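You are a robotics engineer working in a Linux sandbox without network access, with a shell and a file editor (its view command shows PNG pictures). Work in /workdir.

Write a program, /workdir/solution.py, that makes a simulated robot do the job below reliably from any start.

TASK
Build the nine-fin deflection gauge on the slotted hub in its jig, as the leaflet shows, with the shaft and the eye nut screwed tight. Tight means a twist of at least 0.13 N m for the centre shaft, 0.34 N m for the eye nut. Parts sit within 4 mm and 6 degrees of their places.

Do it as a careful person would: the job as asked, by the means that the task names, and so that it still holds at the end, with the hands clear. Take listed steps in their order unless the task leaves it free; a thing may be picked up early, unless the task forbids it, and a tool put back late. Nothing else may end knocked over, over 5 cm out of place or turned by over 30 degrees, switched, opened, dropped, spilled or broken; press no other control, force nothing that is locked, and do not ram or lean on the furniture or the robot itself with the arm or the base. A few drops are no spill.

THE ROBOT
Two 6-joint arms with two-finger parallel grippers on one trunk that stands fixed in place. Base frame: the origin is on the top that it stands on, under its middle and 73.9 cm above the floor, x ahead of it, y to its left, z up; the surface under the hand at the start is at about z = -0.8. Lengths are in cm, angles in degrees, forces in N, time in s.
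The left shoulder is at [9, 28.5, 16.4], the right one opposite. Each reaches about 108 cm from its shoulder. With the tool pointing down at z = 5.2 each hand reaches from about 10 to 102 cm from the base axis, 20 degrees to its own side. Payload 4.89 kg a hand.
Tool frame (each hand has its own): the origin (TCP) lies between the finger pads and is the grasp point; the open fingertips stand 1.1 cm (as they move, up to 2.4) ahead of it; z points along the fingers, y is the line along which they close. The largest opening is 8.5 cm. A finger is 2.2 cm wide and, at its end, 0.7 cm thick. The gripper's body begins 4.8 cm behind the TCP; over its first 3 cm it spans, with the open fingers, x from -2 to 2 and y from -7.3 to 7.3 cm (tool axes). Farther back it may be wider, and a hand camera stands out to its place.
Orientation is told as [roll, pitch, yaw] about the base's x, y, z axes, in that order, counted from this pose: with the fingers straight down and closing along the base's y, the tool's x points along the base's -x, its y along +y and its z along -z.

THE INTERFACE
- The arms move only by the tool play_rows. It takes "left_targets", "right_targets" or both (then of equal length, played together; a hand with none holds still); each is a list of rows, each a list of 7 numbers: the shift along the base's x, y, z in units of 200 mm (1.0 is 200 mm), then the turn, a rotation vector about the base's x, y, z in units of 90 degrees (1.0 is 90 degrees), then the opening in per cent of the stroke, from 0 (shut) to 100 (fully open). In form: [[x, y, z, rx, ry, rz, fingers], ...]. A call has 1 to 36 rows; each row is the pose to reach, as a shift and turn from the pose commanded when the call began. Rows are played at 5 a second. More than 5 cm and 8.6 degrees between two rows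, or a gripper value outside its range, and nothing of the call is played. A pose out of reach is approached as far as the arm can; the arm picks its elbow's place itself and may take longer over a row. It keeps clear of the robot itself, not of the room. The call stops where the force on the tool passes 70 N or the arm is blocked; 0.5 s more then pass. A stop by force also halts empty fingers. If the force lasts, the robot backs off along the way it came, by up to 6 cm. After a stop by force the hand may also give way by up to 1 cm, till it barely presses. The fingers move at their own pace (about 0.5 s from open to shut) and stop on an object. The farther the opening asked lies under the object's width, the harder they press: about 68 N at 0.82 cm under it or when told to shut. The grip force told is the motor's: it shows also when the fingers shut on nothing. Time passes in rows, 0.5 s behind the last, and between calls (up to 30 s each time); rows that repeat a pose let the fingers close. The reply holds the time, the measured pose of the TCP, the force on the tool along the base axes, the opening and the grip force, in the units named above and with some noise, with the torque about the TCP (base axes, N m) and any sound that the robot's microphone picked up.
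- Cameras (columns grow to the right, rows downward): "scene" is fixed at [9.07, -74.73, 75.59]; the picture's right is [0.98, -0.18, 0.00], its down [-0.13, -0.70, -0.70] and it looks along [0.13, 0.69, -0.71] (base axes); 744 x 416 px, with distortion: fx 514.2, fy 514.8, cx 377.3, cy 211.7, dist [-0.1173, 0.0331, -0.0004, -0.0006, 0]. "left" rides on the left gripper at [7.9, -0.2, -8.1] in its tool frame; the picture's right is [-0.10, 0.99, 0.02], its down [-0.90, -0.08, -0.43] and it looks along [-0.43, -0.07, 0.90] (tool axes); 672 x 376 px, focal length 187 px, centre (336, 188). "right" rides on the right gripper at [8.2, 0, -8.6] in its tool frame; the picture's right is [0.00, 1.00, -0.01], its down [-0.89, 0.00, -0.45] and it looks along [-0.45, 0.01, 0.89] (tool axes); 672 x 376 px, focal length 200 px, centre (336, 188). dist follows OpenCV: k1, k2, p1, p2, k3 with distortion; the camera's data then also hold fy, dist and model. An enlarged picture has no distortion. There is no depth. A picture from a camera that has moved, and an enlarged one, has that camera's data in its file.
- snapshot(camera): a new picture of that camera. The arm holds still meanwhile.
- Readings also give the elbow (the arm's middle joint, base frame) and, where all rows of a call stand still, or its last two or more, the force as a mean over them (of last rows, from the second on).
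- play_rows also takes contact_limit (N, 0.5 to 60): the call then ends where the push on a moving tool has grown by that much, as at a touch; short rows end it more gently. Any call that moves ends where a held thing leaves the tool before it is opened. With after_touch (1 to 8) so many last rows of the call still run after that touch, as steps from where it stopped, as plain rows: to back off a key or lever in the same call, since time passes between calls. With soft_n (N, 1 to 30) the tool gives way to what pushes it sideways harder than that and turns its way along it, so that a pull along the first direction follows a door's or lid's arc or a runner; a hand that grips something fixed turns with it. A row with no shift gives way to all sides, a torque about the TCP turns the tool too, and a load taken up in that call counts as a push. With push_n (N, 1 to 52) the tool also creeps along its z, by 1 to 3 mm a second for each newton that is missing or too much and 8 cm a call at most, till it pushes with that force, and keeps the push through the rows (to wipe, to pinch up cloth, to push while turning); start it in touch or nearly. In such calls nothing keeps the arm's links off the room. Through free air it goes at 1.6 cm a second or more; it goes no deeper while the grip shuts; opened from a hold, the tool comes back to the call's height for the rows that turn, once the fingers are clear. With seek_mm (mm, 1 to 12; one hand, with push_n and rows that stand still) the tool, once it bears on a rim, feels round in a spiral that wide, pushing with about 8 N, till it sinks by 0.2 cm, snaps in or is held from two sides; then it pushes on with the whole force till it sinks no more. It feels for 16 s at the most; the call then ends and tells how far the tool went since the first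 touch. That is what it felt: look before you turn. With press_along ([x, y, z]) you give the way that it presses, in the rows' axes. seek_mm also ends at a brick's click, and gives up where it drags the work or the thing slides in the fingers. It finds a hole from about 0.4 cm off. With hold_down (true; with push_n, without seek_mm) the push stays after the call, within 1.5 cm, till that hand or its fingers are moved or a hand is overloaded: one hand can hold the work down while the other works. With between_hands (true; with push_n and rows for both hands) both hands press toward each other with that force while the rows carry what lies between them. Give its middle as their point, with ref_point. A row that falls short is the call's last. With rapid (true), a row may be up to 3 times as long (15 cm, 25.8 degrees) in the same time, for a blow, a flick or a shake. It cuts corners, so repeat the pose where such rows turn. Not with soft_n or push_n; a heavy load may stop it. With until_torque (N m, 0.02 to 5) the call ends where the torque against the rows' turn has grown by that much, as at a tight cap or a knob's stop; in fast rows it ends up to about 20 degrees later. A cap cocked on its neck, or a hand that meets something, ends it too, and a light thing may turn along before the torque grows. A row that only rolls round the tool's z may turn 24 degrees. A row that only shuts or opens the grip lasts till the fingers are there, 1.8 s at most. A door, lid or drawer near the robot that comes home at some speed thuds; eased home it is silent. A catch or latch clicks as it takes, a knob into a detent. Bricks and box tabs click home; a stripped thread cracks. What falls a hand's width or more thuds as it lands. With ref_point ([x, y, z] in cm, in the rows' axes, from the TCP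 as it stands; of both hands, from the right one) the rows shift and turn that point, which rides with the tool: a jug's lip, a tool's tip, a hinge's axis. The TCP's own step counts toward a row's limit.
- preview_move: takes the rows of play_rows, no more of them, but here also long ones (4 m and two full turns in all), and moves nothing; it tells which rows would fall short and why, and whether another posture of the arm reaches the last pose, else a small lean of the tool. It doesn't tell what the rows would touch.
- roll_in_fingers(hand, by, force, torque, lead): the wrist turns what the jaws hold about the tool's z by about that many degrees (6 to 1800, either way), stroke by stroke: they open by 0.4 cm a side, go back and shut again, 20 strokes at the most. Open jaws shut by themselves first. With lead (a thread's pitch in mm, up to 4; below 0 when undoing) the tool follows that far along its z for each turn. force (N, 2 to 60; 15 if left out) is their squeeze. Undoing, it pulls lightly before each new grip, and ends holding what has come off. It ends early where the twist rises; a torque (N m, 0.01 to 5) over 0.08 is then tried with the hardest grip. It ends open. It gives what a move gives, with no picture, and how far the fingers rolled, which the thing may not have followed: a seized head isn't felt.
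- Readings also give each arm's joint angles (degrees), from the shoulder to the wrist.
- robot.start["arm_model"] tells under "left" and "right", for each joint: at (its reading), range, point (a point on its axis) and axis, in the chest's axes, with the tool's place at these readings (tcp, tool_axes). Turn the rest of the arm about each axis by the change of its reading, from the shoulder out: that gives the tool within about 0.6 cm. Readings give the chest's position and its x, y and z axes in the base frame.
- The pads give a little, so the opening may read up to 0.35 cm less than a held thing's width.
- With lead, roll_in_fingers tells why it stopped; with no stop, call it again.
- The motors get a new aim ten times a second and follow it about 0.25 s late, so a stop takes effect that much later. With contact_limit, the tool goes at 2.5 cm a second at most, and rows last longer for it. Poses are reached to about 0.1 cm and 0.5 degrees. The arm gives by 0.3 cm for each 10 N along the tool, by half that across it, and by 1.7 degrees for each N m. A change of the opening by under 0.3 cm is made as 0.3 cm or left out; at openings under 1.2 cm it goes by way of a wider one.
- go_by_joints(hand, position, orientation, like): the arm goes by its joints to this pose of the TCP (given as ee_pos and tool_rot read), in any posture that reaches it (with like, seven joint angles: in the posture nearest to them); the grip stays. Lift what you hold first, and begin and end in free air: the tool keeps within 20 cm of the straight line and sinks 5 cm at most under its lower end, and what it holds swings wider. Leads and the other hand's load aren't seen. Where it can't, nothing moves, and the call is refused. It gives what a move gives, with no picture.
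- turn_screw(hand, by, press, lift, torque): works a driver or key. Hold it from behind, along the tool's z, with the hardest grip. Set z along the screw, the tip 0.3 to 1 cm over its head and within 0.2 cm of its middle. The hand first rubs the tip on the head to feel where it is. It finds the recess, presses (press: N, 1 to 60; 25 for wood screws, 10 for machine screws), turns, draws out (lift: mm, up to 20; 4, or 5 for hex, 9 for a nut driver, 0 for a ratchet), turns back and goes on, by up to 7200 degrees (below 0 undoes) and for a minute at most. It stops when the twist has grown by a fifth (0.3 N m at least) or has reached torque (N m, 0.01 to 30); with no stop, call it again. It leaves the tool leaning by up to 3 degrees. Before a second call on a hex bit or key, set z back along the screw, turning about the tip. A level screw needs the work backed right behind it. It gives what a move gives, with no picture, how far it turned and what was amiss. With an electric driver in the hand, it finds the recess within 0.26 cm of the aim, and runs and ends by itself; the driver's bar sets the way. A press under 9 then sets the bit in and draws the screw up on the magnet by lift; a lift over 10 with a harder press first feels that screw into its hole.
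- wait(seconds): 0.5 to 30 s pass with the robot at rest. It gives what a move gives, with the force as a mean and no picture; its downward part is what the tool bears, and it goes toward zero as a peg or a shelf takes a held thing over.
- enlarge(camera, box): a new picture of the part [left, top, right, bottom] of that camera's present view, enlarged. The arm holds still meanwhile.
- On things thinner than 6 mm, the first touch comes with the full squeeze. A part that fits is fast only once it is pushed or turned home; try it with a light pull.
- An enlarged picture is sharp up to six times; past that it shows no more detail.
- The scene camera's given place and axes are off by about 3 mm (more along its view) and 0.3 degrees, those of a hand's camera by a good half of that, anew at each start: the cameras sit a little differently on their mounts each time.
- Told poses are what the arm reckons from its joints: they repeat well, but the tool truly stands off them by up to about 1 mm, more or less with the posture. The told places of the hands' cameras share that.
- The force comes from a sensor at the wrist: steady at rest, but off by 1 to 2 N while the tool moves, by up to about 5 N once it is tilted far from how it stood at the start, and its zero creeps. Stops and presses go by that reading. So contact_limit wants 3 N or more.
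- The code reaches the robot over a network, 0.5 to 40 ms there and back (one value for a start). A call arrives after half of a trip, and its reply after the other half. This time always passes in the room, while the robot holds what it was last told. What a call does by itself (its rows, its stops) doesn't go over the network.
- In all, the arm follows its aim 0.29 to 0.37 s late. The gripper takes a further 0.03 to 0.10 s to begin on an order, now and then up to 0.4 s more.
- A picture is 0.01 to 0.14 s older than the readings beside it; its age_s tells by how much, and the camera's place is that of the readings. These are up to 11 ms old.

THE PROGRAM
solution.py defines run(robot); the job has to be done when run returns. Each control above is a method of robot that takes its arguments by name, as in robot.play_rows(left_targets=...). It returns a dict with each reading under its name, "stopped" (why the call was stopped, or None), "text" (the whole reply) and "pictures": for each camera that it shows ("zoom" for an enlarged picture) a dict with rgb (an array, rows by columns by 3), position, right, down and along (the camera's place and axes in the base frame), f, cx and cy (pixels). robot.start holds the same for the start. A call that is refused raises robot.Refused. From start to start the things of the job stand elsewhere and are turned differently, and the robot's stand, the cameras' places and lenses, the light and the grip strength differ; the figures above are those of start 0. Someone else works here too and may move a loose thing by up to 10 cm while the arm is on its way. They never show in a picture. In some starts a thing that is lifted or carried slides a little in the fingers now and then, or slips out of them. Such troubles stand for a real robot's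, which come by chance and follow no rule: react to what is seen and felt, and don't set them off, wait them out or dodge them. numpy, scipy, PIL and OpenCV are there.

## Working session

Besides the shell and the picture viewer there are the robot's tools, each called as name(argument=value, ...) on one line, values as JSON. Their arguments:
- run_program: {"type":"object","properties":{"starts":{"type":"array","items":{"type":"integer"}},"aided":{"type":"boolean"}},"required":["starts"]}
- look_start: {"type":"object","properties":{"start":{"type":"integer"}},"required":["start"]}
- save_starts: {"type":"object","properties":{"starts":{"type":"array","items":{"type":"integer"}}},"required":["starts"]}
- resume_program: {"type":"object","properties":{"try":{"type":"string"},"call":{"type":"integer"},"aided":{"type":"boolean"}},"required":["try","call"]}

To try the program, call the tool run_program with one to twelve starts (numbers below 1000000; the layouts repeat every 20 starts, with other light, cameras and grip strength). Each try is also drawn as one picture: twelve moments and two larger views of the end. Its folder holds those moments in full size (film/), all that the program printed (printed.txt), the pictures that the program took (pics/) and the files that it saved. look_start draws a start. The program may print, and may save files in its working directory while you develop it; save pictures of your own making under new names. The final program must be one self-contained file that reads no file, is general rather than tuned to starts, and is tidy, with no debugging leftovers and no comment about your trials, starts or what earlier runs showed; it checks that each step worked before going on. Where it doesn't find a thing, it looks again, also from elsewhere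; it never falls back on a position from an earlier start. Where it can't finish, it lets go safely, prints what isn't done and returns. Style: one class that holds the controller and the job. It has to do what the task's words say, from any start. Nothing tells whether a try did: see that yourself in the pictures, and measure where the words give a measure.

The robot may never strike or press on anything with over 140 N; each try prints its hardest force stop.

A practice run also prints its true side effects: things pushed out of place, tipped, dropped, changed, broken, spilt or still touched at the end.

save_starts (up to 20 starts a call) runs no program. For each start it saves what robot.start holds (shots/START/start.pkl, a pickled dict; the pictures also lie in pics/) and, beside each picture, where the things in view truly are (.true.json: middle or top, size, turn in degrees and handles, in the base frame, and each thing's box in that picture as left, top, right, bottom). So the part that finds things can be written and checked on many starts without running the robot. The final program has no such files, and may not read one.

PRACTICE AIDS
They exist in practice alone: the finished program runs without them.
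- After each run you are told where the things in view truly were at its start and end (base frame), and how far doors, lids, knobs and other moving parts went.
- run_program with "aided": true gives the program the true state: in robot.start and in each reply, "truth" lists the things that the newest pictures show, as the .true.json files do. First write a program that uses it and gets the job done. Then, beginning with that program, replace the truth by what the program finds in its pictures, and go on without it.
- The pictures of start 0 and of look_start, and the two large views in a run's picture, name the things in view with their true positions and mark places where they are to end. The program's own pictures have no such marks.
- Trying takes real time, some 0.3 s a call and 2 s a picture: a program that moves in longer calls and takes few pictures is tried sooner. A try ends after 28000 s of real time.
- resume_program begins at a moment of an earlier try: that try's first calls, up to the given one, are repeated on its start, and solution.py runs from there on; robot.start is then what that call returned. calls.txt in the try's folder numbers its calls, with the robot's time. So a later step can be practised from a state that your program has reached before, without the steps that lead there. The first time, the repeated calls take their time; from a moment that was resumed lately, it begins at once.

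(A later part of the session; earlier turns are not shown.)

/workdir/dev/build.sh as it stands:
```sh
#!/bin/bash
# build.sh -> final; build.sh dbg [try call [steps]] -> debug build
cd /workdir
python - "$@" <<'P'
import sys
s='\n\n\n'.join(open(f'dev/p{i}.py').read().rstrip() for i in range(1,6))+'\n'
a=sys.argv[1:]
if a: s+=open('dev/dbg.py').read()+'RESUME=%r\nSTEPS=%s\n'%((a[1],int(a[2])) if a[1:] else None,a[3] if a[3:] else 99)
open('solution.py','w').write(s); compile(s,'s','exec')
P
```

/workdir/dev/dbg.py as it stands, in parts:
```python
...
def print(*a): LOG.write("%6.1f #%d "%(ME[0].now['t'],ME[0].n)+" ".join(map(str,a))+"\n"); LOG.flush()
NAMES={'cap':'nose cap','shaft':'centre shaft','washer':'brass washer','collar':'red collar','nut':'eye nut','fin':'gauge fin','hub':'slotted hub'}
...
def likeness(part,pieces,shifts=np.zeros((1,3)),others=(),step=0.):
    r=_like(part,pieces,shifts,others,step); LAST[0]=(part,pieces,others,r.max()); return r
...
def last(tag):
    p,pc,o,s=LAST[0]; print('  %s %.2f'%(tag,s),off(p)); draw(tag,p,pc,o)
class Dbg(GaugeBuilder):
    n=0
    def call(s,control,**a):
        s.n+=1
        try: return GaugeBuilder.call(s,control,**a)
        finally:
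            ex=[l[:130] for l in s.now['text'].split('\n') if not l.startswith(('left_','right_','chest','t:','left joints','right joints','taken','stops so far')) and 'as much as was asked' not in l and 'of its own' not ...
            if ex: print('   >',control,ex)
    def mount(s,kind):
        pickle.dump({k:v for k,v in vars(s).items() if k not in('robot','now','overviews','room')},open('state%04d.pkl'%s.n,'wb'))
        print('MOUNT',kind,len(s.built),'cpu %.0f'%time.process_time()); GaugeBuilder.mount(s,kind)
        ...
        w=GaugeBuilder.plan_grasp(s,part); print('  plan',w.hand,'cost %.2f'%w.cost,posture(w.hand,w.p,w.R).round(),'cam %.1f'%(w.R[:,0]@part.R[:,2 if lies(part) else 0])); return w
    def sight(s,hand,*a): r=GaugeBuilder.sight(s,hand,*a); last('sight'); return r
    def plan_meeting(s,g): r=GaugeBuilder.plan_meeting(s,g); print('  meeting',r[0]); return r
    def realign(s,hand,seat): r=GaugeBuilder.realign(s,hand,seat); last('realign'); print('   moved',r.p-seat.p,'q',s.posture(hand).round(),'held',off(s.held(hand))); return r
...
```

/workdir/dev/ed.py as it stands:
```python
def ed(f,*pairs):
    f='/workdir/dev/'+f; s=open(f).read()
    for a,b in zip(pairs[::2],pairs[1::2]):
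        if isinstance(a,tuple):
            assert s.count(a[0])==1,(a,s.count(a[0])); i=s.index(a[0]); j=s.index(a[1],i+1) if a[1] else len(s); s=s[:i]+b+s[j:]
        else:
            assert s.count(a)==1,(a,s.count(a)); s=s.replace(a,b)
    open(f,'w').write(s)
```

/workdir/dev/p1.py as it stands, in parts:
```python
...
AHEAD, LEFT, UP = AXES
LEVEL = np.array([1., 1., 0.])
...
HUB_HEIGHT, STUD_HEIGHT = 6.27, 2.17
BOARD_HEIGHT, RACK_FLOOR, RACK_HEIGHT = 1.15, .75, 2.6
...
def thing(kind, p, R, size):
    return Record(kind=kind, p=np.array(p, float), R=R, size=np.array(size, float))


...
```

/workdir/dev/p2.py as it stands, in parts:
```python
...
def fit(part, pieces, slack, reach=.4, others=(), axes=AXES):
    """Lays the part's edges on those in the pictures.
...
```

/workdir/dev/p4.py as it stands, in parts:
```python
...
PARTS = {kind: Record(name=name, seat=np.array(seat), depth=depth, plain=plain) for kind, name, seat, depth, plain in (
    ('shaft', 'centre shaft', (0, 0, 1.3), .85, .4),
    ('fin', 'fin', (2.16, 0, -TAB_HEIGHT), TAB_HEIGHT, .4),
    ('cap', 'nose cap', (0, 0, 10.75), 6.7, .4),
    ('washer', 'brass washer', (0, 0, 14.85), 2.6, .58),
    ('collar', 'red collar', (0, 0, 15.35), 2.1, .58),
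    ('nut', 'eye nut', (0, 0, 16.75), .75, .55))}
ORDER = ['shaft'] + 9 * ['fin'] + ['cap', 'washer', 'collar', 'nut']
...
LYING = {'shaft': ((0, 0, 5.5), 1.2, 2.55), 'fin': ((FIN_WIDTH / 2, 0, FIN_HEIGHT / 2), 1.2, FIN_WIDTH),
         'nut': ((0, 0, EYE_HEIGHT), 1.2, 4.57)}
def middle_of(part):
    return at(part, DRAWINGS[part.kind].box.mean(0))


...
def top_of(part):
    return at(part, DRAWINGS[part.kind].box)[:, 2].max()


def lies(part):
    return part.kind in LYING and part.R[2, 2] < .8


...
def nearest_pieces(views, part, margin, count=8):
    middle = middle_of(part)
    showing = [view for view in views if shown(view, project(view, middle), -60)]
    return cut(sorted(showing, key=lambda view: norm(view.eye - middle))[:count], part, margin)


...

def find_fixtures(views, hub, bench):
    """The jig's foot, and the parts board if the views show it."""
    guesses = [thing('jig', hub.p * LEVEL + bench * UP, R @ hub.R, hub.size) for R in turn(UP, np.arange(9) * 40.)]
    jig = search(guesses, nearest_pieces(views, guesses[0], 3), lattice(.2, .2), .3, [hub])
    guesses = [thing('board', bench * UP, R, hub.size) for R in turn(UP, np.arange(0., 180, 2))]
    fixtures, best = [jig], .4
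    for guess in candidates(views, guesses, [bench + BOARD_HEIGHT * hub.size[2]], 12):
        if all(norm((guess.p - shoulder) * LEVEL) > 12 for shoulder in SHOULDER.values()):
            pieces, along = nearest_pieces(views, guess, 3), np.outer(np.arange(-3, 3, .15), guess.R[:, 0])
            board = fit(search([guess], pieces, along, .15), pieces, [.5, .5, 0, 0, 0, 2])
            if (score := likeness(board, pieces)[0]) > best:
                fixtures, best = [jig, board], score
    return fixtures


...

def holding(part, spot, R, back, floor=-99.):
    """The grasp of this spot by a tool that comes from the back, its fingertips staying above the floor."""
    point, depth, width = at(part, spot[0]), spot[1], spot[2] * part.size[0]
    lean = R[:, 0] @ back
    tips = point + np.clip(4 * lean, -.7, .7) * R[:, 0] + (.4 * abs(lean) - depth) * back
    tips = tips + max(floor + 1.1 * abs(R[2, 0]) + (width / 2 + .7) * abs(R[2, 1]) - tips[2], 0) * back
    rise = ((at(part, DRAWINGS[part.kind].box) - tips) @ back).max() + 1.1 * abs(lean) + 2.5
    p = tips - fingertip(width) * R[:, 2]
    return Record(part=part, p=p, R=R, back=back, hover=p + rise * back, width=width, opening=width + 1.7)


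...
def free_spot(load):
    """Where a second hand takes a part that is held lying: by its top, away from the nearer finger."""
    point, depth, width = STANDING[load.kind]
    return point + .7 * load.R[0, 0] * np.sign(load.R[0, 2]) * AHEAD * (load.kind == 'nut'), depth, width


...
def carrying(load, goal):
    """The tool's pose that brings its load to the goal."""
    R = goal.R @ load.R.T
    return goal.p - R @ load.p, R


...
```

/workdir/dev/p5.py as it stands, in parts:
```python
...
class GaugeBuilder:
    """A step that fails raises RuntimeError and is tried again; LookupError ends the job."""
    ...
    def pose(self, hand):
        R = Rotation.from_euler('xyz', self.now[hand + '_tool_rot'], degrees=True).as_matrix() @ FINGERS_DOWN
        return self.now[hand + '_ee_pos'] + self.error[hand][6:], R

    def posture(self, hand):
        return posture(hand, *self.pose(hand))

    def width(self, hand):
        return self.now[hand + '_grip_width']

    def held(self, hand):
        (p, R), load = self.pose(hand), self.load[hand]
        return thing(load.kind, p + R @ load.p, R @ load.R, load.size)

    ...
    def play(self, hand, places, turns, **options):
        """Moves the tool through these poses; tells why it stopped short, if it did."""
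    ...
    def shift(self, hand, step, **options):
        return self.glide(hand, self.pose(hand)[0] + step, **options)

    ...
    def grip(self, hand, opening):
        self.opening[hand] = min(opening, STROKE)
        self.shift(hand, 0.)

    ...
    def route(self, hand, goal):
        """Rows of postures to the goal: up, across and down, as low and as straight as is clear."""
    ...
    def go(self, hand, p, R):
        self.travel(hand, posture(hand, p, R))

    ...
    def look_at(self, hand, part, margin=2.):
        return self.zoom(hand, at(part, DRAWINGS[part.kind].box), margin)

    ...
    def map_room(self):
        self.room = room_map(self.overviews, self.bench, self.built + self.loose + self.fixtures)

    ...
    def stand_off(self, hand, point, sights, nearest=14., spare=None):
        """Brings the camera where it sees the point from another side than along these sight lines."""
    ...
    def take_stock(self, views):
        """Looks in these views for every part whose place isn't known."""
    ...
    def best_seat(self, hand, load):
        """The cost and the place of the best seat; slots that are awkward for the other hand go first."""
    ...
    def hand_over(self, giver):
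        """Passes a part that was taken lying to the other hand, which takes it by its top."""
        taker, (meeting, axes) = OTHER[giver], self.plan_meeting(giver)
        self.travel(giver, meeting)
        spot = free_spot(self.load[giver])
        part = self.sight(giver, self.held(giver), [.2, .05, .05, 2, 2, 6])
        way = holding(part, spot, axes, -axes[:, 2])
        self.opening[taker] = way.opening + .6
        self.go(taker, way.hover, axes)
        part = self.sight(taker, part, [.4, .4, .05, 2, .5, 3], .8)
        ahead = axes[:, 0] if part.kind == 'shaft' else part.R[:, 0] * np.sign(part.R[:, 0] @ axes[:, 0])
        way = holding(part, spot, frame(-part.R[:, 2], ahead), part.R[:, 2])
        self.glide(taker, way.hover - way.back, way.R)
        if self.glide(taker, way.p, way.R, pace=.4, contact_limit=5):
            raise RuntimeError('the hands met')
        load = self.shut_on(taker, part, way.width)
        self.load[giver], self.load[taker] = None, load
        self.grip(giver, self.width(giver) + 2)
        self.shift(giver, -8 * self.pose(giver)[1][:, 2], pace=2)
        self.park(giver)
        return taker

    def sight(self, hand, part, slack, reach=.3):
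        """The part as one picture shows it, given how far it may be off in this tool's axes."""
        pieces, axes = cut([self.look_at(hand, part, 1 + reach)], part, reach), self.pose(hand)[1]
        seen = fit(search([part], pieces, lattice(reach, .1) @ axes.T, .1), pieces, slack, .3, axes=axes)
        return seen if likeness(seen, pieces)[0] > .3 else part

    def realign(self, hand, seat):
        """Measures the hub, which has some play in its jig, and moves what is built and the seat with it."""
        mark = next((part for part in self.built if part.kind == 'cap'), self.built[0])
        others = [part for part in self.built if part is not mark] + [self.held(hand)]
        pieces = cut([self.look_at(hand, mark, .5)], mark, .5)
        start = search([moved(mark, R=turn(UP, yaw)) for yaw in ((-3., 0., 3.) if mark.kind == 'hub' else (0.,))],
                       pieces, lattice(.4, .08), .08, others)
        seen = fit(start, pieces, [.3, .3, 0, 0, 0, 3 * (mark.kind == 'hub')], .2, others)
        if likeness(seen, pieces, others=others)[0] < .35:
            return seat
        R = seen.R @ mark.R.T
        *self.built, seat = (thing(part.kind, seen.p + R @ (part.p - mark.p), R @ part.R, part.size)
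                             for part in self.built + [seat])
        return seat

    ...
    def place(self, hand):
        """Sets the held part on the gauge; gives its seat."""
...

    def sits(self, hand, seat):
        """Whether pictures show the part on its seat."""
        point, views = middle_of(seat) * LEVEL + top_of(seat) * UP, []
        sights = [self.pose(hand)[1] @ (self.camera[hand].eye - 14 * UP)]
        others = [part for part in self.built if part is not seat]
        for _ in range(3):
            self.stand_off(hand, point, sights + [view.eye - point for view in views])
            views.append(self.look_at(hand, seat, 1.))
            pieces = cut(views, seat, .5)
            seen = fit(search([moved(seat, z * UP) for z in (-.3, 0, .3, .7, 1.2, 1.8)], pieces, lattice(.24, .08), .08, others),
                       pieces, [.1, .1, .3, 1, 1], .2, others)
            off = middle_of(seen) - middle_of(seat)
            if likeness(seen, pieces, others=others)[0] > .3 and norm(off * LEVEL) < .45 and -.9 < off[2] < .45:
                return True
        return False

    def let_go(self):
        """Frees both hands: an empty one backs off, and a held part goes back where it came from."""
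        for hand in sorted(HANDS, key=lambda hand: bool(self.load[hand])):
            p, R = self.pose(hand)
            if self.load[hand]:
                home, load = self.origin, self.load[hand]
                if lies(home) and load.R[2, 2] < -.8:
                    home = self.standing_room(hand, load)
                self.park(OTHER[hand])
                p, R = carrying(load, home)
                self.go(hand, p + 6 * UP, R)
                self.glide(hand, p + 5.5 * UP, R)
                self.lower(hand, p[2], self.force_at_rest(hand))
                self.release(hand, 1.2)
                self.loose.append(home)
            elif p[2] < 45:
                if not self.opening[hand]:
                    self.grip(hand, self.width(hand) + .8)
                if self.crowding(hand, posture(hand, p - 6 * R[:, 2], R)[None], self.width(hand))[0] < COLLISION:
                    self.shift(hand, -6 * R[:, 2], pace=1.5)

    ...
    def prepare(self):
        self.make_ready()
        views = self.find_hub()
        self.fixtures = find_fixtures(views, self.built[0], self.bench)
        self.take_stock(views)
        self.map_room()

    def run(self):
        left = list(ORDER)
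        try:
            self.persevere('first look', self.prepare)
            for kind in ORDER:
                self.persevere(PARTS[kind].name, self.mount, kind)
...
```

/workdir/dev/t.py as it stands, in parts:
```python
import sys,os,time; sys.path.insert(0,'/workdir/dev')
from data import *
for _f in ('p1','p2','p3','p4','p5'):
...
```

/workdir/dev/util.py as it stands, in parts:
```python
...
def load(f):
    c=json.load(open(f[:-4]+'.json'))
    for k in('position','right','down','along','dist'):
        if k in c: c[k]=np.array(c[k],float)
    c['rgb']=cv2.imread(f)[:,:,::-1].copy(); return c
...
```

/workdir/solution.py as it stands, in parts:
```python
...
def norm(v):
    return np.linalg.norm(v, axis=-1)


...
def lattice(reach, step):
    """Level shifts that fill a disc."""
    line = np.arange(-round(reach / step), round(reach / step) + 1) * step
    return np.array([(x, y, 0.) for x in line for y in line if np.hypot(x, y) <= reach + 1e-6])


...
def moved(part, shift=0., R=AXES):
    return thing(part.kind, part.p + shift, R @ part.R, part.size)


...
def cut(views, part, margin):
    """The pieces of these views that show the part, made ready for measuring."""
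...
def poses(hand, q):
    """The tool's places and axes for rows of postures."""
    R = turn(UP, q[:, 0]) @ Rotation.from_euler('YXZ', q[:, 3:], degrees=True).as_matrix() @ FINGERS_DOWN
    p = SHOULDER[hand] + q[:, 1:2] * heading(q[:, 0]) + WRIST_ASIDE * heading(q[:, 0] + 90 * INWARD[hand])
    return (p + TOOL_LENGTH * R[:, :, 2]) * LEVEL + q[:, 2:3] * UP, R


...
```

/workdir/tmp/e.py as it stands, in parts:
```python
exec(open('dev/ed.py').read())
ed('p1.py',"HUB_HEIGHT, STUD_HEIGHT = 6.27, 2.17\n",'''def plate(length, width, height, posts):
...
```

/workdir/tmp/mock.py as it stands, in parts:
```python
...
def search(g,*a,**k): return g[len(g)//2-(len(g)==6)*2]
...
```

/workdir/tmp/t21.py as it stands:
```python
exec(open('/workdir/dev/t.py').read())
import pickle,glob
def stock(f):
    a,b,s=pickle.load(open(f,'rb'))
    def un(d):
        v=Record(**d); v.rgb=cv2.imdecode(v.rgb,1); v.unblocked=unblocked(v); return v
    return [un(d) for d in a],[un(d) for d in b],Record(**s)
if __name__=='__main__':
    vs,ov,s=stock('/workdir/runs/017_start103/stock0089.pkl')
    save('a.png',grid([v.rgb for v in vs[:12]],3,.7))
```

```bash
cd /workdir && export OMP_NUM_THREADS=1 && ls runs/019_start103 | grep -v '^o0\|^state' ; ls runs/019_start103/pics | head -5; cat dev/data.py | head -40
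```

```text
calls.txt
film
film.png
log.txt
pics
printed.txt
room.npz
solution.py
stock0097.pkl
stock0494.pkl
stock0552.pkl
stock0610.pkl
stock0620.pkl
stock0678.pkl
stock0736.pkl
stock0794.pkl
000_left.json
000_left.png
000_right.json
000_right.png
000_scene.json
import pickle,json,cv2,numpy as np,glob
def views(n,kinds=None,run='012'):
    d=sorted(glob.glob(f'/workdir/runs/{run}_start{n}'))[-1]
    out=[]
    with open(d+'/views.pkl','rb') as F:
        while True:
            try: q=pickle.load(F)
            except EOFError: break
            if kinds and q['tag'][0] not in kinds: continue
            q['rgb']=cv2.imdecode(q['rgb'],1)
            for k in('position','right','down','along'): q[k]=np.array(q[k],float)
            out.append(q)
    return out
def truth(n,run='012'):
    d=sorted(glob.glob(f'/workdir/runs/{run}_start{n}'))[-1]
    return json.load(open(d+'/truth.json'))
def grid(ims,cols,scale=1):
    ims=[cv2.resize(i,None,fx=scale,fy=scale,interpolation=cv2.INTER_AREA) for i in ims]
    H=max(i.shape[0] for i in ims); W=max(i.shape[1] for i in ims)
    ims=[np.pad(i if i.ndim==3 else np.dstack([i]*3),((0,H-i.shape[0]+2),(0,W-i.shape[1]+2),(0,0))) for i in ims]
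    ims+=[ims[0]*0]*(-len(ims)%cols)
    return np.vstack([np.hstack(ims[k:k+cols]) for k in range(0,len(ims),cols)])
def save(f,im): cv2.imwrite('/workdir/tmp/'+f,np.clip(im,0,255).astype(np.uint8)[:,:,::-1] if im.ndim==3 else im)
```

```bash
cd /workdir && export OMP_NUM_THREADS=1 && cat > tmp/t31.py <<'P'
__name__='x'; exec(open('/workdir/tmp/t21.py').read())
import re
for d in sorted(glob.glob('/workdir/runs/019_*'))+['/workdir/runs/018_start%d'%n for n in(100,102,107,108,109,112)]:
    vs,ov,s=stock(sorted(glob.glob(d+'/stock*'))[0]); st=pickle.load(open(sorted(glob.glob(d+'/state*'))[0],'rb'))
    L=open(d+'/log.txt').read()
    def truez(kind):
        a=re.search(r'  sits \S+ %s at \[(.*?)\].*?off \[(.*?)\]'%kind,L); return float(a.group(1).split()[2])-float(a.group(2).split()[2])
    zc,zf=truez('collar'),truez('fin'); Kt=(zc-zf)/(15.35+.45-(7.13-1.81)); hub=s.built[0]
    Ks=[]
    for p in st['loose']:
        if p.kind=='fin':
            q=thing('fin',p.p*LEVEL+(s.bench+RACK_FLOOR*s.size[2])*UP,p.R,p.size); pc=nearest_pieces(vs,q,.5)
            Ks.append(fit(q,pc,[.3,.3,0,0,0,3,0,.04],.4).size[2])
    K=np.median(Ks)
    print(d[-3:],'K %.3f fins %.3f +-%.3f true %.3f'%(s.size[2],K,np.std(Ks),Kt),'collar err old %.2f new %.2f new2 %.2f'%(zc-hub.p[2]-15.8*s.size[2],zc-hub.p[2]-15.8*K,zc-s.bench-(15.8+HUB_HEIGHT)*K), 'mean dz %.2f'%np.mean([p.p[2]-s.bench-RACK_FLOOR*s.size[2] for p in st['loose'] if p.kind=='fin']))
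P
python tmp/t31.py
```

```text
103 K 0.984 fins 1.000 +-0.006 true 1.011 collar err old 0.41 new 0.16 new2 0.06 mean dz 0.16
105 K 0.944 fins 0.942 +-0.001 true 0.945 collar err old -0.05 new -0.01 new2 0.00 mean dz 0.00
111 K 1.008 fins 1.013 +-0.007 true 1.031 collar err old 0.19 new 0.11 new2 0.08 mean dz 0.08
113 K 0.976 fins 0.972 +-0.003 true 0.983 collar err old -0.02 new 0.05 new2 0.08 mean dz -0.02
114 K 0.944 fins 0.943 +-0.005 true 0.954 collar err old 0.07 new 0.09 new2 0.09 mean dz -0.01
115 K 0.896 fins 0.894 +-0.001 true 0.906 collar err old 0.04 new 0.08 new2 0.10 mean dz -0.03
116 K 1.048 fins 1.039 +-0.006 true 1.050 collar err old -0.00 new 0.13 new2 0.19 mean dz -0.07
117 K 1.159 fins 1.164 +-0.002 true 1.174 collar err old 0.18 new 0.10 new2 0.07 mean dz 0.07
118 K 0.864 fins 0.863 +-0.002 true 0.868 collar err old -0.01 new 0.01 new2 0.02 mean dz -0.01
119 K 0.952 fins 0.953 +-0.006 true 0.964 collar err old -0.04 new -0.05 new2 -0.05 mean dz -0.00
100 K 0.976 fins 0.973 +-0.004 true 0.983 collar err old 0.01 new 0.06 new2 0.07 mean dz -0.03
102 K 0.992 fins 0.987 +-0.006 true 1.011 collar err old 0.18 new 0.25 new2 0.28 mean dz -0.05
107 K 1.128 fins 1.139 +-0.005 true 1.145 collar err old 0.24 new 0.06 new2 -0.00 mean dz 0.11
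108 K 0.984 fins 0.989 +-0.002 true 0.992 collar err old -0.04 new -0.11 new2 -0.15 mean dz 0.08
109 K 0.952 fins 0.949 +-0.003 true 0.964 collar err old 0.07 new 0.12 new2 0.14 mean dz -0.05
112 K 0.904 fins 0.901 +-0.002 true 0.916 collar err old 0.06 new 0.11 new2 0.13 mean dz -0.03
```

```bash
cd /workdir && grep -l slipped runs/01[5-9]*/log.txt; grep -B6 -A6 -m1 slipped runs/017_start107/log.txt | cut -c1-260; grep -h -B3 slipped runs/01[5689]*/log.txt runs/017_start10[02-689]/log.txt | cut -c1-220 | head -30
```

```text
runs/017_start107/log.txt
 714.5 #356   plan right cost 1.37 [  29.   23.    2.   13.  -15. -131.] cam 0.2
 720.3 #359   measure 0.67 washer at [ 17.84 -27.48  -0.41] tilt 0.0 yaw 0 | off [ 0.04  0.02 -0.11] tilt 0 yaw -143.0
 724.7 #362   shut 3.28 of 3.34 [0.0, -0.4, 0.8] 30.2
 731.2 #365   realign 0.53 cap at [30.39 -4.46 20.88] tilt 0.0 yaw -7 | off [ 0.09 -0.06 -0.32] tilt 0 yaw -88.0
 731.2 #365    moved [ 0.15 -0.08 -0.  ] q [ 51.  43.  31.  -4. -20. -77.] held washer at [30.27 -4.37 28.15] tilt 0.2 yaw 73 | off [-0.03  0.03 -0.05] tilt 1 yaw -71.0
 732.9 #367    > play_rows ['stopped in row 1 (right hand): the held thing left the tool; the commanded pose is now the measured one']
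 732.9 #367 brass washer: it slipped out of the fingers
 733.9 #368    > play_rows ['heard: thud']
 735.3 #369 MOUNT washer 12 cpu 33
 748.4 #378 stock size [0.97 0.97 1.12] bench -0.47 hub at [30.39 -4.46  6.65] tilt 0.0 yaw -7 | off [ 0.19 -0.06  1.85] tilt 0 yaw -77.0 arm [-0.06 -0.02  0.02]
 748.4 #378  detect washer 1 -> 1
 748.4 #378     0.59 washer at [44.9  -9.05 -0.28] tilt 0.0 yaw 0 | off [0.   0.05 0.02] tilt 180 yaw -44.0
 748.4 #378   plan right cost 0.42 [25. 49.  2.  0.  0. 15.] cam -0.8
```

```bash
cd /workdir && export OMP_NUM_THREADS=1 && python - <<'P'
exec(open('dev/ed.py').read())
ed('p4.py',"(0, 0, 10.75), 6.7","(0, 0, 10.83), 6.7","(0, 0, 14.85)","(0, 0, 14.92)","(0, 0, 15.35)","(0, 0, 15.42)","(0, 0, 16.75)","(0, 0, 16.92)",
"def find_fixtures(",'''def stature(views, fins, bench):
    """The parts' size in height, by the fins that stand in their racks."""
    fins = [moved(fin, (bench + RACK_FLOOR * fin.size[2] - fin.p[2]) * UP) for fin in fins]
    return np.median([fit(fin, nearest_pieces(views, fin, .5), [.3, .3, 0, 0, 0, 3, 0, .04]).size[2] for fin in fins])


def find_fixtures(''')
ed('p5.py',("    def sits(self","    def let_go"),'''    def sits(self, hand, seat):
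        """Whether pictures show the part on its seat; one that they show off it counts as loose."""
        point, views = middle_of(seat) * LEVEL + top_of(seat) * UP, []
        sights = [self.pose(hand)[1] @ (self.camera[hand].eye - 14 * UP)]
        others = [part for part in self.built if part is not seat]
        guesses = [moved(seat, z * UP) for z in np.arange(-.4, 2.1, .2)]
        for _ in range(3):
            self.stand_off(hand, point, sights + [view.eye - point for view in views])
            views.append(self.look_at(hand, seat, 1.5))
            pieces = cut(views, seat, .5)
            seen = fit(search(guesses, pieces, lattice(.16, .08), .08, others), pieces, [.1, .1, .3, 1, 1], .2, others)
            off, plain = middle_of(seen) - middle_of(seat), likeness(seen, pieces, others=others)[0] > .3
            if plain and norm(off * LEVEL) < .45 and -.9 < off[2] < .6:
                return True
        self.loose += [seen] if plain else []
        return False

''',
"        self.take_stock(views)\n        self.map_room()\n\n    def run",'''        self.take_stock(views)
        if fins := [part for part in self.loose if part.kind == 'fin' and not lies(part)]:
            tall = stature(views, fins, self.bench)
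            for part in self.built + self.loose + self.fixtures:
                part.size[2] = self.size[2] = tall
        self.map_room()

    def run''',
("        spot = free_spot(self.load[giver])\n        part = self.sight","        ahead = axes[:, 0] if"),'''        spot, part = free_spot(self.load[giver]), self.held(giver)
        views = [self.look_at(giver, part, 1.3)]
        part = sighted(part, views, self.pose(giver)[1], [.2, .05, .05, 2, 2, 6])
        way = holding(part, spot, axes, -axes[:, 2])
        self.opening[taker] = way.opening + .6
        self.go(taker, way.hover, axes)
        part = sighted(part, views + [self.look_at(taker, part, 1.8)], axes, [.2, .2, .1, 2, 1, 3])
''',
("    def sight(self","    def realign"),'')
ed('p4.py',"def holding(",'''def sighted(part, views, axes, slack):
    """A held part as these views show it, given how far it may be off along these axes."""
    pieces = cut(views, part, .4)
    seen = fit(search([part], pieces, lattice(.3, .1) @ axes.T, .1), pieces, slack, .3, axes=axes)
    return seen if likeness(seen, pieces)[0] > .3 else part


def holding(''')
ed('dbg.py',"    def sight(s,hand,*a): r=GaugeBuilder.sight(s,hand,*a); last('sight'); return r\n","",
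"class Dbg(",'''_sighted=sighted
def sighted(*a): r=_sighted(*a); last('sight'); return r
class Dbg(''',
"    def mount(s,kind):\n",'''    def place(s,hand):
        k=s.load[hand].kind; s.rng=getattr(s,'rng',None) or np.random.default_rng(int(abs(s.bench)*1e6)+SEED)
        s.done=getattr(s,'done',set())
        if k in DROPS and k not in s.done and (k!='fin' or s.rng.random()<.25 or len(s.built)==10):
            s.done.add(k); load=s.load[hand]; seat,depth=s.best_seat(hand,load)[1],PARTS[k].depth*s.size[2]; p,R=carrying(load,seat)
            q=s.route(hand,posture(hand,p+(depth+(3.5 if k in LYING else 1.8))*UP,R)); i=s.rng.integers(len(q)); P,Rs=poses(hand,q[:i+1]); s.play(hand,P,Rs)
            print('DROP',k,'row %d/%d'%(i,len(q)),middle_of(s.held(hand))); s.grip(hand,s.width(hand)+.6); s.grip(hand,0); s.shift(hand,UP)
        return GaugeBuilder.place(s,hand)
    def look_round(s,place):
        r=GaugeBuilder.look_round(s,place); print('   truth',[(t['name'],t['centre'],t.get('tilt')) for t in s.now.get('truth') or [] if t['name']==NAMES[s.kind] and (s.kind!='fin' or t.get('tilt',0)>3)]); return r
    def mount(s,kind):
        s.kind=kind
''')
s=open('dev/build.sh').read()
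s=s.replace("import sys\n","import sys,os\n").replace("open('solution.py','w')","if a: s+='DROPS=%r\\nSEED=%s\\n'%(os.environ.get('DROPS','').split(),os.environ.get('SEED',0))\nopen('solution.py','w')")
open('dev/build.sh','w').write(s)
P
cat tmp/mock.py | head -60
```

```text
exec(open('/workdir/dev/t.py').read())
cal=pickle.load(open('tmp/cal.pkl','rb'))
class Mock:
    class Refused(Exception): pass
    def __init__(s): s.start=pickle.load(open('shots/3/start.pkl','rb')); s.s=dict(s.start); s.s['stopped']=None; s.want=0; s.t=0; s.pics=0; s.calls=0
    def rot(s,h): return Rotation.from_euler('xyz',s.s[h+'_tool_rot'],degrees=True).as_matrix()@FINGERS_DOWN
    def play_rows(s,**k):
        h='left' if 'left_targets' in k else 'right'; r=np.array(k[h+'_targets']); assert 0<len(r)<=36; z=np.r_[np.zeros((1,7)),r]; T=Rotation.from_rotvec(z[:,3:6]*90,degrees=True)
        d=norm(np.diff(z[:,:3]*20,axis=0)).max(); a=np.degrees((T[1:]*T[:-1].inv()).magnitude()).max()
        assert d<=5 and (a<=8.6 or d<.1 and a<=24),(d,a)
        s.s[h+'_ee_pos']=(s.s[h+'_ee_pos']+r[-1,:3]*20).tolist(); s.s[h+'_tool_rot']=Rotation.from_matrix(T[-1].as_matrix()@s.rot(h)@FINGERS_DOWN).as_euler('xyz',degrees=True).tolist()
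        s.s[h+'_grip_width']=r[-1,6]*.085 or s.want; s.t+=len(r)*.2+.5; s.calls+=1
        if 'until_torque' in k: s.s[h+'_torque']=[0,0,s.s[h+'_torque'][2]*20+.004]
        return s.s
    def wait(s,seconds): s.t+=seconds; s.calls+=1; return s.s
    def roll_in_fingers(s,**k): return dict(s.s,stopped='rose to the torque asked')
    def pic(s,h):
        s.pics+=1; R=s.rot(h); A=R@b.camera[h].axes
        return dict(s.start['pictures'][h],position=s.s[h+'_ee_pos']+R@b.camera[h].eye,right=A[:,0],down=A[:,1],along=A[:,2])
    def snapshot(s,camera): return {'pictures':{camera:s.pic(camera)}}
    def enlarge(s,camera,box): return {'pictures':{'zoom':s.pic(camera)}}
def fit(part,*a,**k): return part
def search(g,*a,**k): return g[len(g)//2-(len(g)==6)*2]
def likeness(*a,**k): return np.array([.9])
class G(GaugeBuilder):
    def shut_on(s,h,p,w): s.robot.want=w; return GaugeBuilder.shut_on(s,h,p,w)
    def find_hub(s):
        s.survey(); g,size,z0=facts(n); W=V(n,['wide'],err=cal[n])
        for v in W: v.wood=bare_wood(v,z0)
        s.bench=z0; s.size=size; s.overviews=W; hub=Record(**cal[n]['hubleft']); hub.size=size; s.built=[hub]
        s.loose=[true_thing(k,t,size) for k in NAMES for t in g(NAMES[k])]; s.fixtures=[thing('rack',p.p,p.R,p.size) for p in s.loose if p.kind=='fin']; return []
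for n in map(int,sys.argv[1:]):
    t0=time.time(); r=Mock(); b=G(r); b.run(); print(n,'sim %.0f'%r.t,r.calls,r.pics,'cpu %.0f'%(time.time()-t0))
```

```bash
cd /workdir && export OMP_NUM_THREADS=1 && sed -i 's/^def likeness(\*a,\*\*k).*/&\ndef find_fixtures(*a): return []\ndef stature(v,f,b): return f[0].size[2]/; s/g\[len(g)\/\/2-(len(g)==6)\*2\]/g[2 if len(g)==13 else len(g)\/\/2]/' tmp/mock.py && python tmp/mock.py 100 | tail -4 && DROPS="shaft fin cap washer collar nut" dev/build.sh dbg
```

```text
eye nut: it doesn't come tight
eye nut: it doesn't come tight
Stopped: the eye nut failed 10 times. Not fitted: 1 eye nut
100 sim 3010 1746 103 cpu 9
```

run_program(starts=[120,121,122,123,124,126,127,128], aided=true)

```text
start 120: the program ran to its end; ended at 408 s after 332 calls; force stops 2, the hardest at 162 N; side effects: gm shaft was dropped, not set down; picture: runs/020_start120/film.png
truly, at the start (base frame, cm): gauge fin middle [28.7, -17.6, 6.9], turned 21.0 degrees; gauge fin middle [27.4, -14.0, 6.9], turned 21.0 degrees; gauge fin middle [26.0, -10.4, 6.9], turned 21.0 degrees; gauge fin middle [24.7, -6.8, 6.9], turned 21.0 degrees; gauge fin middle [23.3, -3.3, 6.9], turned 21.0 degrees; gauge fin middle [28.7, 4.7, 6.9], turned -153.0 degrees; gauge fin middle [30.4, 1.2, 6.9], turned -153.0 degrees; gauge fin middle [32.2, -2.2, 6.9], turned -153.0 degrees; gauge fin middle [33.9, -5.6, 6.9], turned -153.0 degrees; nose cap middle [8.5, 13.3, 1.2], turned 93.0 degrees; brass washer middle [43.6, 17.1, -0.5], turned 125.0 degrees; red collar middle [18.5, -30.0, -0.3], turned 41.0 degrees; centre shaft middle [25.2, 33.0, 8.5], turned 136.0 degrees; eye nut middle [12.5, -0.6, 0.2], turned 14.0 degrees; alcohol spray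 trigger middle [21.4, 58.9, 17.1], turned to -0.0 degrees (shut 0.0, open 20.0); leaflet middle [54.7, -13.3, 11.6], turned -70.0 degrees
truly, at the end (base frame, cm): gauge fin middle [28.7, -17.6, 6.9], turned 21.0 degrees; gauge fin middle [27.4, -14.0, 6.9], turned 21.0 degrees; gauge fin middle [26.0, -10.4, 6.9], turned 21.0 degrees; gauge fin middle [24.7, -6.8, 6.9], turned 21.0 degrees; gauge fin middle [23.3, -3.3, 6.9], turned 21.0 degrees; gauge fin middle [28.7, 4.7, 6.9], turned -153.0 degrees; gauge fin middle [30.4, 1.2, 6.9], turned -153.0 degrees; gauge fin middle [32.2, -2.2, 6.9], turned -153.0 degrees; gauge fin middle [33.9, -5.6, 6.9], turned -153.0 degrees; nose cap middle [8.5, 13.3, 1.2], turned 93.0 degrees; brass washer middle [43.6, 17.1, -0.5], turned 125.0 degrees; red collar middle [18.5, -30.0, -0.3], turned 41.0 degrees; centre shaft middle [25.5, 15.7, 14.8], turned 135.0 degrees; eye nut middle [12.5, -0.6, 0.2], turned 14.0 degrees
truly, parts that move: alcohol spray trigger turns from 0 (shut) to 20 (open) degrees: -0 at the start, -0 to -0 on the way, -0 at the end

start 121: the program ran to its end; ended at 901 s after 390 calls; force stops 0; side effects: none; picture: runs/020_start121/film.png
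truly, at the start (base frame, cm): gauge fin middle [32.1, -16.8, 7.4], turned -155.0 degrees; gauge fin middle [33.7, -20.3, 7.4], turned -155.0 degrees; gauge fin middle [35.3, -23.7, 7.4], turned -155.0 degrees; gauge fin middle [37.0, -27.2, 7.4], turned -155.0 degrees; gauge fin middle [38.6, -30.7, 7.4], turned -155.0 degrees; gauge fin middle [45.0, -11.2, 7.4], turned -164.0 degrees; gauge fin middle [46.1, -14.9, 7.4], turned -164.0 degrees; gauge fin middle [47.1, -18.6, 7.4], turned -164.0 degrees; gauge fin middle [48.1, -22.3, 7.4], turned -164.0 degrees; nose cap middle [20.5, 16.4, 1.8], turned 119.0 degrees; brass washer middle [25.4, -9.6, 0.1], turned -143.0 degrees; red collar middle [18.4, -24.5, 0.3], turned 39.0 degrees; centre shaft middle [51.0, 31.5, 8.9], turned 86.0 degrees; eye nut middle [32.8, -40.3, 0.8], turned -31.0 degrees; parts board middle [52.5, 24.8, 1.1], turned -67.0 degrees; leaflet middle [66.3, -18.4, 12.1], turned -78.0 degrees
truly, at the end (base frame, cm): gauge fin middle [40.6, -0.8, 10.8], turned -9.0 degrees; gauge fin middle [36.4, -4.3, 10.8], turned -89.0 degrees; gauge fin middle [37.8, 4.0, 10.8], turned 70.0 degrees; gauge fin middle [37.0, -27.2, 7.4], turned -155.0 degrees; gauge fin middle [38.6, -30.7, 7.4], turned -155.0 degrees; gauge fin middle [39.2, -3.3, 10.8], turned -49.0 degrees; gauge fin middle [42.1, -17.2, 0.5], turned -165.0 degrees; gauge fin middle [33.7, -3.3, 10.8], turned -129.0 degrees; gauge fin middle [48.1, -22.3, 7.4], turned -164.0 degrees; nose cap middle [20.5, 16.4, 1.8], turned 119.0 degrees; brass washer middle [25.4, -9.6, 0.1], turned -143.0 degrees; red collar middle [18.4, -24.5, 0.3], turned 39.0 degrees; centre shaft middle [36.4, -0.1, 14.5], turned 53.0 degrees; eye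 nut middle [32.8, -40.3, 0.8], turned -31.0 degrees

start 122: the program ran to its end; ended at 369 s after 193 calls; force stops 0; side effects: gm shaft was dropped, not set down; picture: runs/020_start122/film.png
truly, at the start (base frame, cm): gauge fin middle [38.4, 36.1, 7.2], turned -173.0 degrees; gauge fin middle [38.8, 32.1, 7.2], turned -173.0 degrees; gauge fin middle [39.3, 28.0, 7.2], turned -173.0 degrees; gauge fin middle [39.8, 23.9, 7.2], turned -173.0 degrees; gauge fin middle [40.3, 19.8, 7.2], turned -173.0 degrees; gauge fin middle [35.3, -8.1, 7.2], turned -132.0 degrees; gauge fin middle [38.4, -10.9, 7.2], turned -132.0 degrees; gauge fin middle [41.4, -13.7, 7.2], turned -132.0 degrees; gauge fin middle [44.4, -16.4, 7.2], turned -132.0 degrees; nose cap middle [13.8, 12.3, 1.2], turned 95.0 degrees; centre shaft middle [25.6, -7.8, 8.8], turned -36.0 degrees; eye nut middle [31.8, -21.8, 0.5], turned -32.0 degrees; alcohol spray trigger middle [54.5, 46.4, 18.8], turned to -0.0 degrees (shut 0.0, open 20.0); alcohol spray middle [51.4, 46.7, 11.4], turned 174.0 degrees; leaflet middle [66.0, -12.6, 13.5], turned -81.0 degrees; bar code scanner middle [57.1, 25.0, 8.2], turned -164.0 degrees
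truly, at the end (base frame, cm): gauge fin middle [38.4, 36.1, 7.2], turned -173.0 degrees; gauge fin middle [38.8, 32.1, 7.2], turned -173.0 degrees; gauge fin middle [39.3, 28.0, 7.2], turned -173.0 degrees; gauge fin middle [39.8, 23.9, 7.2], turned -173.0 degrees; gauge fin middle [40.3, 19.8, 7.2], turned -173.0 degrees; gauge fin middle [35.3, -8.1, 7.2], turned -132.0 degrees; gauge fin middle [38.4, -10.9, 7.2], turned -132.0 degrees; gauge fin middle [41.4, -13.7, 7.2], turned -132.0 degrees; gauge fin middle [44.4, -16.4, 7.2], turned -132.0 degrees; nose cap middle [13.8, 12.3, 1.2], turned 95.0 degrees; brass washer middle [6.6, -8.4, -0.5], turned -111.0 degrees; red collar middle [5.8, -18.2, -0.3], turned 170.0 degrees; centre shaft middle [29.5, 9.8, 15.5], turned -12.0 degrees; eye nut middle [31.8, -21.8, 0.5], turned -32.0 degrees; slotted hub middle [29.5, 9.8, 4.0], turned -81.0 degrees; fin holder middle [40.7, 28.1, 0.5], turned -83.0 degrees
truly, parts that move: alcohol spray trigger turns from 0 (shut) to 20 (open) degrees: -0 at the start, -0 to -0 on the way, -0 at the end

start 123: the program ran to its end; ended at 735 s after 305 calls; force stops 0; side effects: none; picture: runs/020_start123/film.png
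truly, at the start (base frame, cm): gauge fin middle [55.8, 32.0, 7.7], turned 137.0 degrees; gauge fin middle [52.8, 28.9, 7.7], turned 137.0 degrees; gauge fin middle [49.9, 25.7, 7.7], turned 137.0 degrees; gauge fin middle [47.0, 22.6, 7.7], turned 137.0 degrees; gauge fin middle [44.1, 19.4, 7.7], turned 137.0 degrees; gauge fin middle [49.3, -16.2, 7.7], turned -176.0 degrees; gauge fin middle [49.6, -20.4, 7.7], turned -176.0 degrees; gauge fin middle [50.0, -24.7, 7.7], turned -176.0 degrees; gauge fin middle [50.3, -29.0, 7.7], turned -176.0 degrees; nose cap middle [30.7, 23.0, 1.8], turned 46.0 degrees; brass washer middle [52.0, -40.6, 0.0], turned -122.0 degrees; red collar middle [22.3, -37.2, 0.2], turned 75.0 degrees; centre shaft middle [35.0, -20.3, 9.4], turned -26.0 degrees; eye nut middle [33.1, -11.5, 0.8], turned 177.0 degrees; fin holder middle [51.0, 24.7, 1.1], turned -133.0 degrees; oil can middle [67.6, 51.8, 9.8], turned -104.0 degrees
truly, at the end (base frame, cm): gauge fin middle [55.8, 32.0, 7.7], turned 137.0 degrees; gauge fin middle [52.8, 28.9, 7.7], turned 137.0 degrees; gauge fin middle [49.9, 25.7, 7.7], turned 137.0 degrees; gauge fin middle [47.0, 22.6, 7.7], turned 137.0 degrees; gauge fin middle [44.1, 19.4, 7.7], turned 137.0 degrees; gauge fin middle [43.1, -7.1, 11.4], turned -56.0 degrees; gauge fin middle [43.1, -17.0, 0.5], turned 27.0 degrees; gauge fin middle [50.0, -24.7, 7.7], turned -176.0 degrees; gauge fin middle [50.3, -29.0, 7.7], turned -176.0 degrees; nose cap middle [30.7, 23.0, 1.8], turned 46.0 degrees; brass washer middle [52.0, -40.6, 0.0], turned -122.0 degrees; red collar middle [22.3, -37.2, 0.2], turned 75.0 degrees; centre shaft middle [40.8, -3.0, 15.3], turned -45.0 degrees; eye nut middle [33.1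, -11.5, 0.8], turned 177.0 degrees

start 124: the program ran to its end; ended at 581 s after 398 calls; force stops 0; side effects: gm shaft was dropped, not set down; picture: runs/020_start124/film.png
truly, at the start (base frame, cm): gauge fin middle [52.6, 29.4, 8.2], turned 157.0 degrees; gauge fin middle [51.0, 25.5, 8.2], turned 157.0 degrees; gauge fin middle [49.3, 21.5, 8.2], turned 157.0 degrees; gauge fin middle [47.6, 17.6, 8.2], turned 157.0 degrees; gauge fin middle [46.0, 13.7, 8.2], turned 157.0 degrees; gauge fin middle [47.9, -21.3, 8.2], turned 178.0 degrees; gauge fin middle [47.7, -25.5, 8.2], turned 178.0 degrees; gauge fin middle [47.5, -29.8, 8.2], turned 178.0 degrees; gauge fin middle [47.4, -34.1, 8.2], turned 178.0 degrees; nose cap middle [15.8, 18.9, 2.0], turned 99.0 degrees; brass washer middle [54.5, -1.7, 0.1], turned 114.0 degrees; red collar middle [29.8, 11.7, 0.4], turned 91.0 degrees; centre shaft middle [26.6, -24.0, 9.9], turned -32.0 degrees; eye nut middle [39.1, -16.1, 0.9], turned -162.0 degrees; leaflet middle [69.4, -29.2, 13.9], turned -99.0 degrees; alcohol spray trigger middle [63.5, 9.1, 19.6], turned to -0.0 degrees (shut 0.0, open 20.0)
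truly, at the end (base frame, cm): gauge fin middle [52.6, 29.4, 8.2], turned 157.0 degrees; gauge fin middle [51.0, 25.5, 8.2], turned 157.0 degrees; gauge fin middle [49.3, 21.5, 8.2], turned 157.0 degrees; gauge fin middle [47.6, 17.6, 8.2], turned 157.0 degrees; gauge fin middle [46.0, 13.7, 8.2], turned 157.0 degrees; gauge fin middle [47.9, -21.3, 8.2], turned 178.0 degrees; gauge fin middle [47.7, -25.5, 8.2], turned 178.0 degrees; gauge fin middle [47.5, -29.8, 8.2], turned 178.0 degrees; gauge fin middle [47.4, -34.1, 8.2], turned 178.0 degrees; nose cap middle [15.8, 18.9, 2.0], turned 99.0 degrees; brass washer middle [54.5, -1.7, 0.1], turned 114.0 degrees; red collar middle [29.8, 11.7, 0.4], turned 91.0 degrees; centre shaft middle [39.5, -2.6, 16.7], turned -21.0 degrees; eye nut middle [39.1, -16.1, 0.9], turned -162.0 degrees
truly, parts that move: alcohol spray trigger turns from 0 (shut) to 20 (open) degrees: -0 at the start, -0 to -0 on the way, -0 at the end

start 126: the program ran to its end; ended at 412 s after 207 calls; force stops 0; side effects: none; picture: runs/020_start126/film.png
truly, at the start (base frame, cm): gauge fin middle [39.1, -13.4, 6.5], turned 175.0 degrees; gauge fin middle [38.8, -17.2, 6.5], turned 175.0 degrees; gauge fin middle [38.4, -21.0, 6.5], turned 175.0 degrees; gauge fin middle [38.1, -24.8, 6.5], turned 175.0 degrees; gauge fin middle [37.8, -28.5, 6.5], turned 175.0 degrees; gauge fin middle [55.2, 20.7, 6.5], turned 142.0 degrees; gauge fin middle [52.9, 17.7, 6.5], turned 142.0 degrees; gauge fin middle [50.5, 14.7, 6.5], turned 142.0 degrees; gauge fin middle [48.2, 11.7, 6.5], turned 142.0 degrees; nose cap middle [19.1, 26.1, 1.0], turned 29.0 degrees; brass washer middle [45.1, 4.0, -0.7], turned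 52.0 degrees; red collar middle [18.0, -27.7, -0.5], turned 34.0 degrees; centre shaft middle [23.0, -5.2, 8.0], turned 53.0 degrees; eye nut middle [27.0, -26.5, 0.4], turned -2.0 degrees; leaflet middle [58.3, -25.4, 11.1], turned -99.0 degrees; bar code scanner middle [51.4, 41.3, 7.3], turned -17.0 degrees
truly, at the end (base frame, cm): gauge fin middle [39.0, -13.4, 6.5], turned 177.0 degrees; gauge fin middle [38.8, -17.2, 6.5], turned 175.0 degrees; gauge fin middle [38.4, -21.0, 6.5], turned 175.0 degrees; gauge fin middle [38.1, -24.8, 6.5], turned 175.0 degrees; gauge fin middle [37.8, -28.6, 6.5], turned 175.0 degrees; gauge fin middle [55.2, 20.7, 6.5], turned 142.0 degrees; gauge fin middle [52.9, 17.7, 6.5], turned 142.0 degrees; gauge fin middle [50.5, 14.7, 6.5], turned 142.0 degrees; gauge fin middle [48.2, 11.7, 6.5], turned 142.0 degrees; nose cap middle [19.1, 26.1, 1.0], turned 29.0 degrees; brass washer middle [45.1, 4.0, -0.7], turned 52.0 degrees; red collar middle [18.0, -27.7, -0.5], turned 34.0 degrees; centre shaft middle [29.3, -10.7, 0.2], turned -164.0 degrees; eye nut middle [27.0, -26.5, 0.4], turned -2.0 degrees
truly, parts that move: alcohol spray trigger turns from 0 (shut) to 20 (open) degrees: -0 at the start, -0 to -0 on the way, -0 at the end

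start 127: the program ran to its end; ended at 1110 s after 629 calls; force stops 1, the hardest at 254 N; side effects: gm fin4 was dropped, not set down; picture: runs/020_start127/film.png
truly, at the start (base frame, cm): gauge fin middle [41.1, 25.2, 8.4], turned -173.0 degrees; gauge fin middle [41.6, 21.1, 8.4], turned -173.0 degrees; gauge fin middle [42.2, 17.0, 8.4], turned -173.0 degrees; gauge fin middle [42.7, 12.9, 8.4], turned -173.0 degrees; gauge fin middle [43.3, 8.7, 8.4], turned -173.0 degrees; gauge fin middle [38.3, -13.7, 8.4], turned -165.0 degrees; gauge fin middle [39.4, -17.7, 8.4], turned -165.0 degrees; gauge fin middle [40.4, -21.7, 8.4], turned -165.0 degrees; gauge fin middle [41.5, -25.7, 8.4], turned -165.0 degrees; nose cap middle [16.2, 20.6, 1.7], turned -81.0 degrees; brass washer middle [18.4, -27.6, -0.3], turned -141.0 degrees; red collar middle [25.9, -41.3, -0.1], turned -11.0 degrees; centre shaft middle [26.2, -17.7, 10.3], turned -71.0 degrees; eye nut middle [32.6, -40.3, 0.4], turned 72.0 degrees; leaflet middle [63.9, -25.2, 12.8], turned -83.0 degrees; fin holder middle [41.3, -19.4, 0.9], turned -75.0 degrees
truly, at the end (base frame, cm): gauge fin middle [26.2, -2.3, 12.6], turned 152.0 degrees; gauge fin middle [28.5, -0.1, 12.6], turned 112.0 degrees; gauge fin middle [31.7, -0.1, 12.6], turned 72.0 degrees; gauge fin middle [34.1, -2.0, 12.6], turned 32.0 degrees; gauge fin middle [36.9, 12.2, 1.9], turned 94.0 degrees; gauge fin middle [33.3, -7.8, 12.6], turned -48.0 degrees; gauge fin middle [34.8, -5.1, 12.6], turned -9.0 degrees; gauge fin middle [30.4, -9.0, 12.6], turned -89.0 degrees; gauge fin middle [27.3, -8.0, 12.6], turned -128.0 degrees; nose cap middle [16.2, 20.6, 1.7], turned -81.0 degrees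; brass washer middle [18.4, -27.6, -0.3], turned -141.0 degrees; red collar middle [25.9, -41.3, -0.1], turned -11.0 degrees; centre shaft middle [30.2, -4.4, 17.0], turned 87.0 degrees; eye nut middle [32.6, -40.3, 0.4], turned 72.0 degrees
truly, parts that move: alcohol spray trigger turns from 0 (shut) to 20 (open) degrees: -0 at the start, -0 to -0 on the way, -0 at the end

start 128: the program ran to its end; ended at 891 s after 391 calls; force stops 1, the hardest at 84 N; side effects: gm fin1 was dropped, not set down; picture: runs/020_start128/film.png
truly, at the start (base frame, cm): gauge fin middle [50.5, -21.0, 7.0], turned 19.0 degrees; gauge fin middle [49.3, -17.4, 7.0], turned 19.0 degrees; gauge fin middle [48.0, -13.7, 7.0], turned 19.0 degrees; gauge fin middle [46.8, -10.0, 7.0], turned 19.0 degrees; gauge fin middle [45.5, -6.4, 7.0], turned 19.0 degrees; gauge fin middle [22.7, -8.0, 7.0], turned -158.0 degrees; gauge fin middle [24.1, -11.6, 7.0], turned -158.0 degrees; gauge fin middle [25.6, -15.2, 7.0], turned -158.0 degrees; gauge fin middle [27.1, -18.7, 7.0], turned -158.0 degrees; nose cap middle [48.4, 21.1, 1.3], turned -161.0 degrees; brass washer middle [34.8, -1.2, -0.5], turned 164.0 degrees; red collar middle [42.2, -23.2, -0.3], turned 176.0 degrees; centre shaft middle [21.3, 20.6, 8.7], turned -93.0 degrees; eye nut middle [43.3, 3.0, 0.2], turned 56.0 degrees; leaflet middle [65.8, -13.2, 12.3], turned -75.0 degrees; bar code scanner middle [47.4, 47.1, 7.8], turned -94.0 degrees
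truly, at the end (base frame, cm): gauge fin middle [55.8, -19.1, 4.7], turned 17.0 degrees; gauge fin middle [33.7, 13.5, 10.6], turned 74.0 degrees; gauge fin middle [28.3, 8.3, 10.6], turned -166.0 degrees; gauge fin middle [30.8, 13.3, 10.6], turned 114.0 degrees; gauge fin middle [28.6, 11.2, 10.6], turned 154.0 degrees; gauge fin middle [22.6, -8.0, 7.0], turned -158.0 degrees; gauge fin middle [35.5, 6.3, 10.6], turned -46.0 degrees; gauge fin middle [36.7, 8.8, 10.6], turned -7.0 degrees; gauge fin middle [32.8, 5.1, 10.6], turned -86.0 degrees; nose cap middle [48.4, 21.1, 1.3], turned -161.0 degrees; brass washer middle [34.8, -1.2, -0.5], turned 164.0 degrees; red collar middle [42.2, -23.2, -0.3], turned 176.0 degrees; centre shaft middle [32.5, 9.3, 14.4], turned -176.0 degrees; eye nut middle [43.3, 3.0, 0.2], turned 56.0 degrees
```

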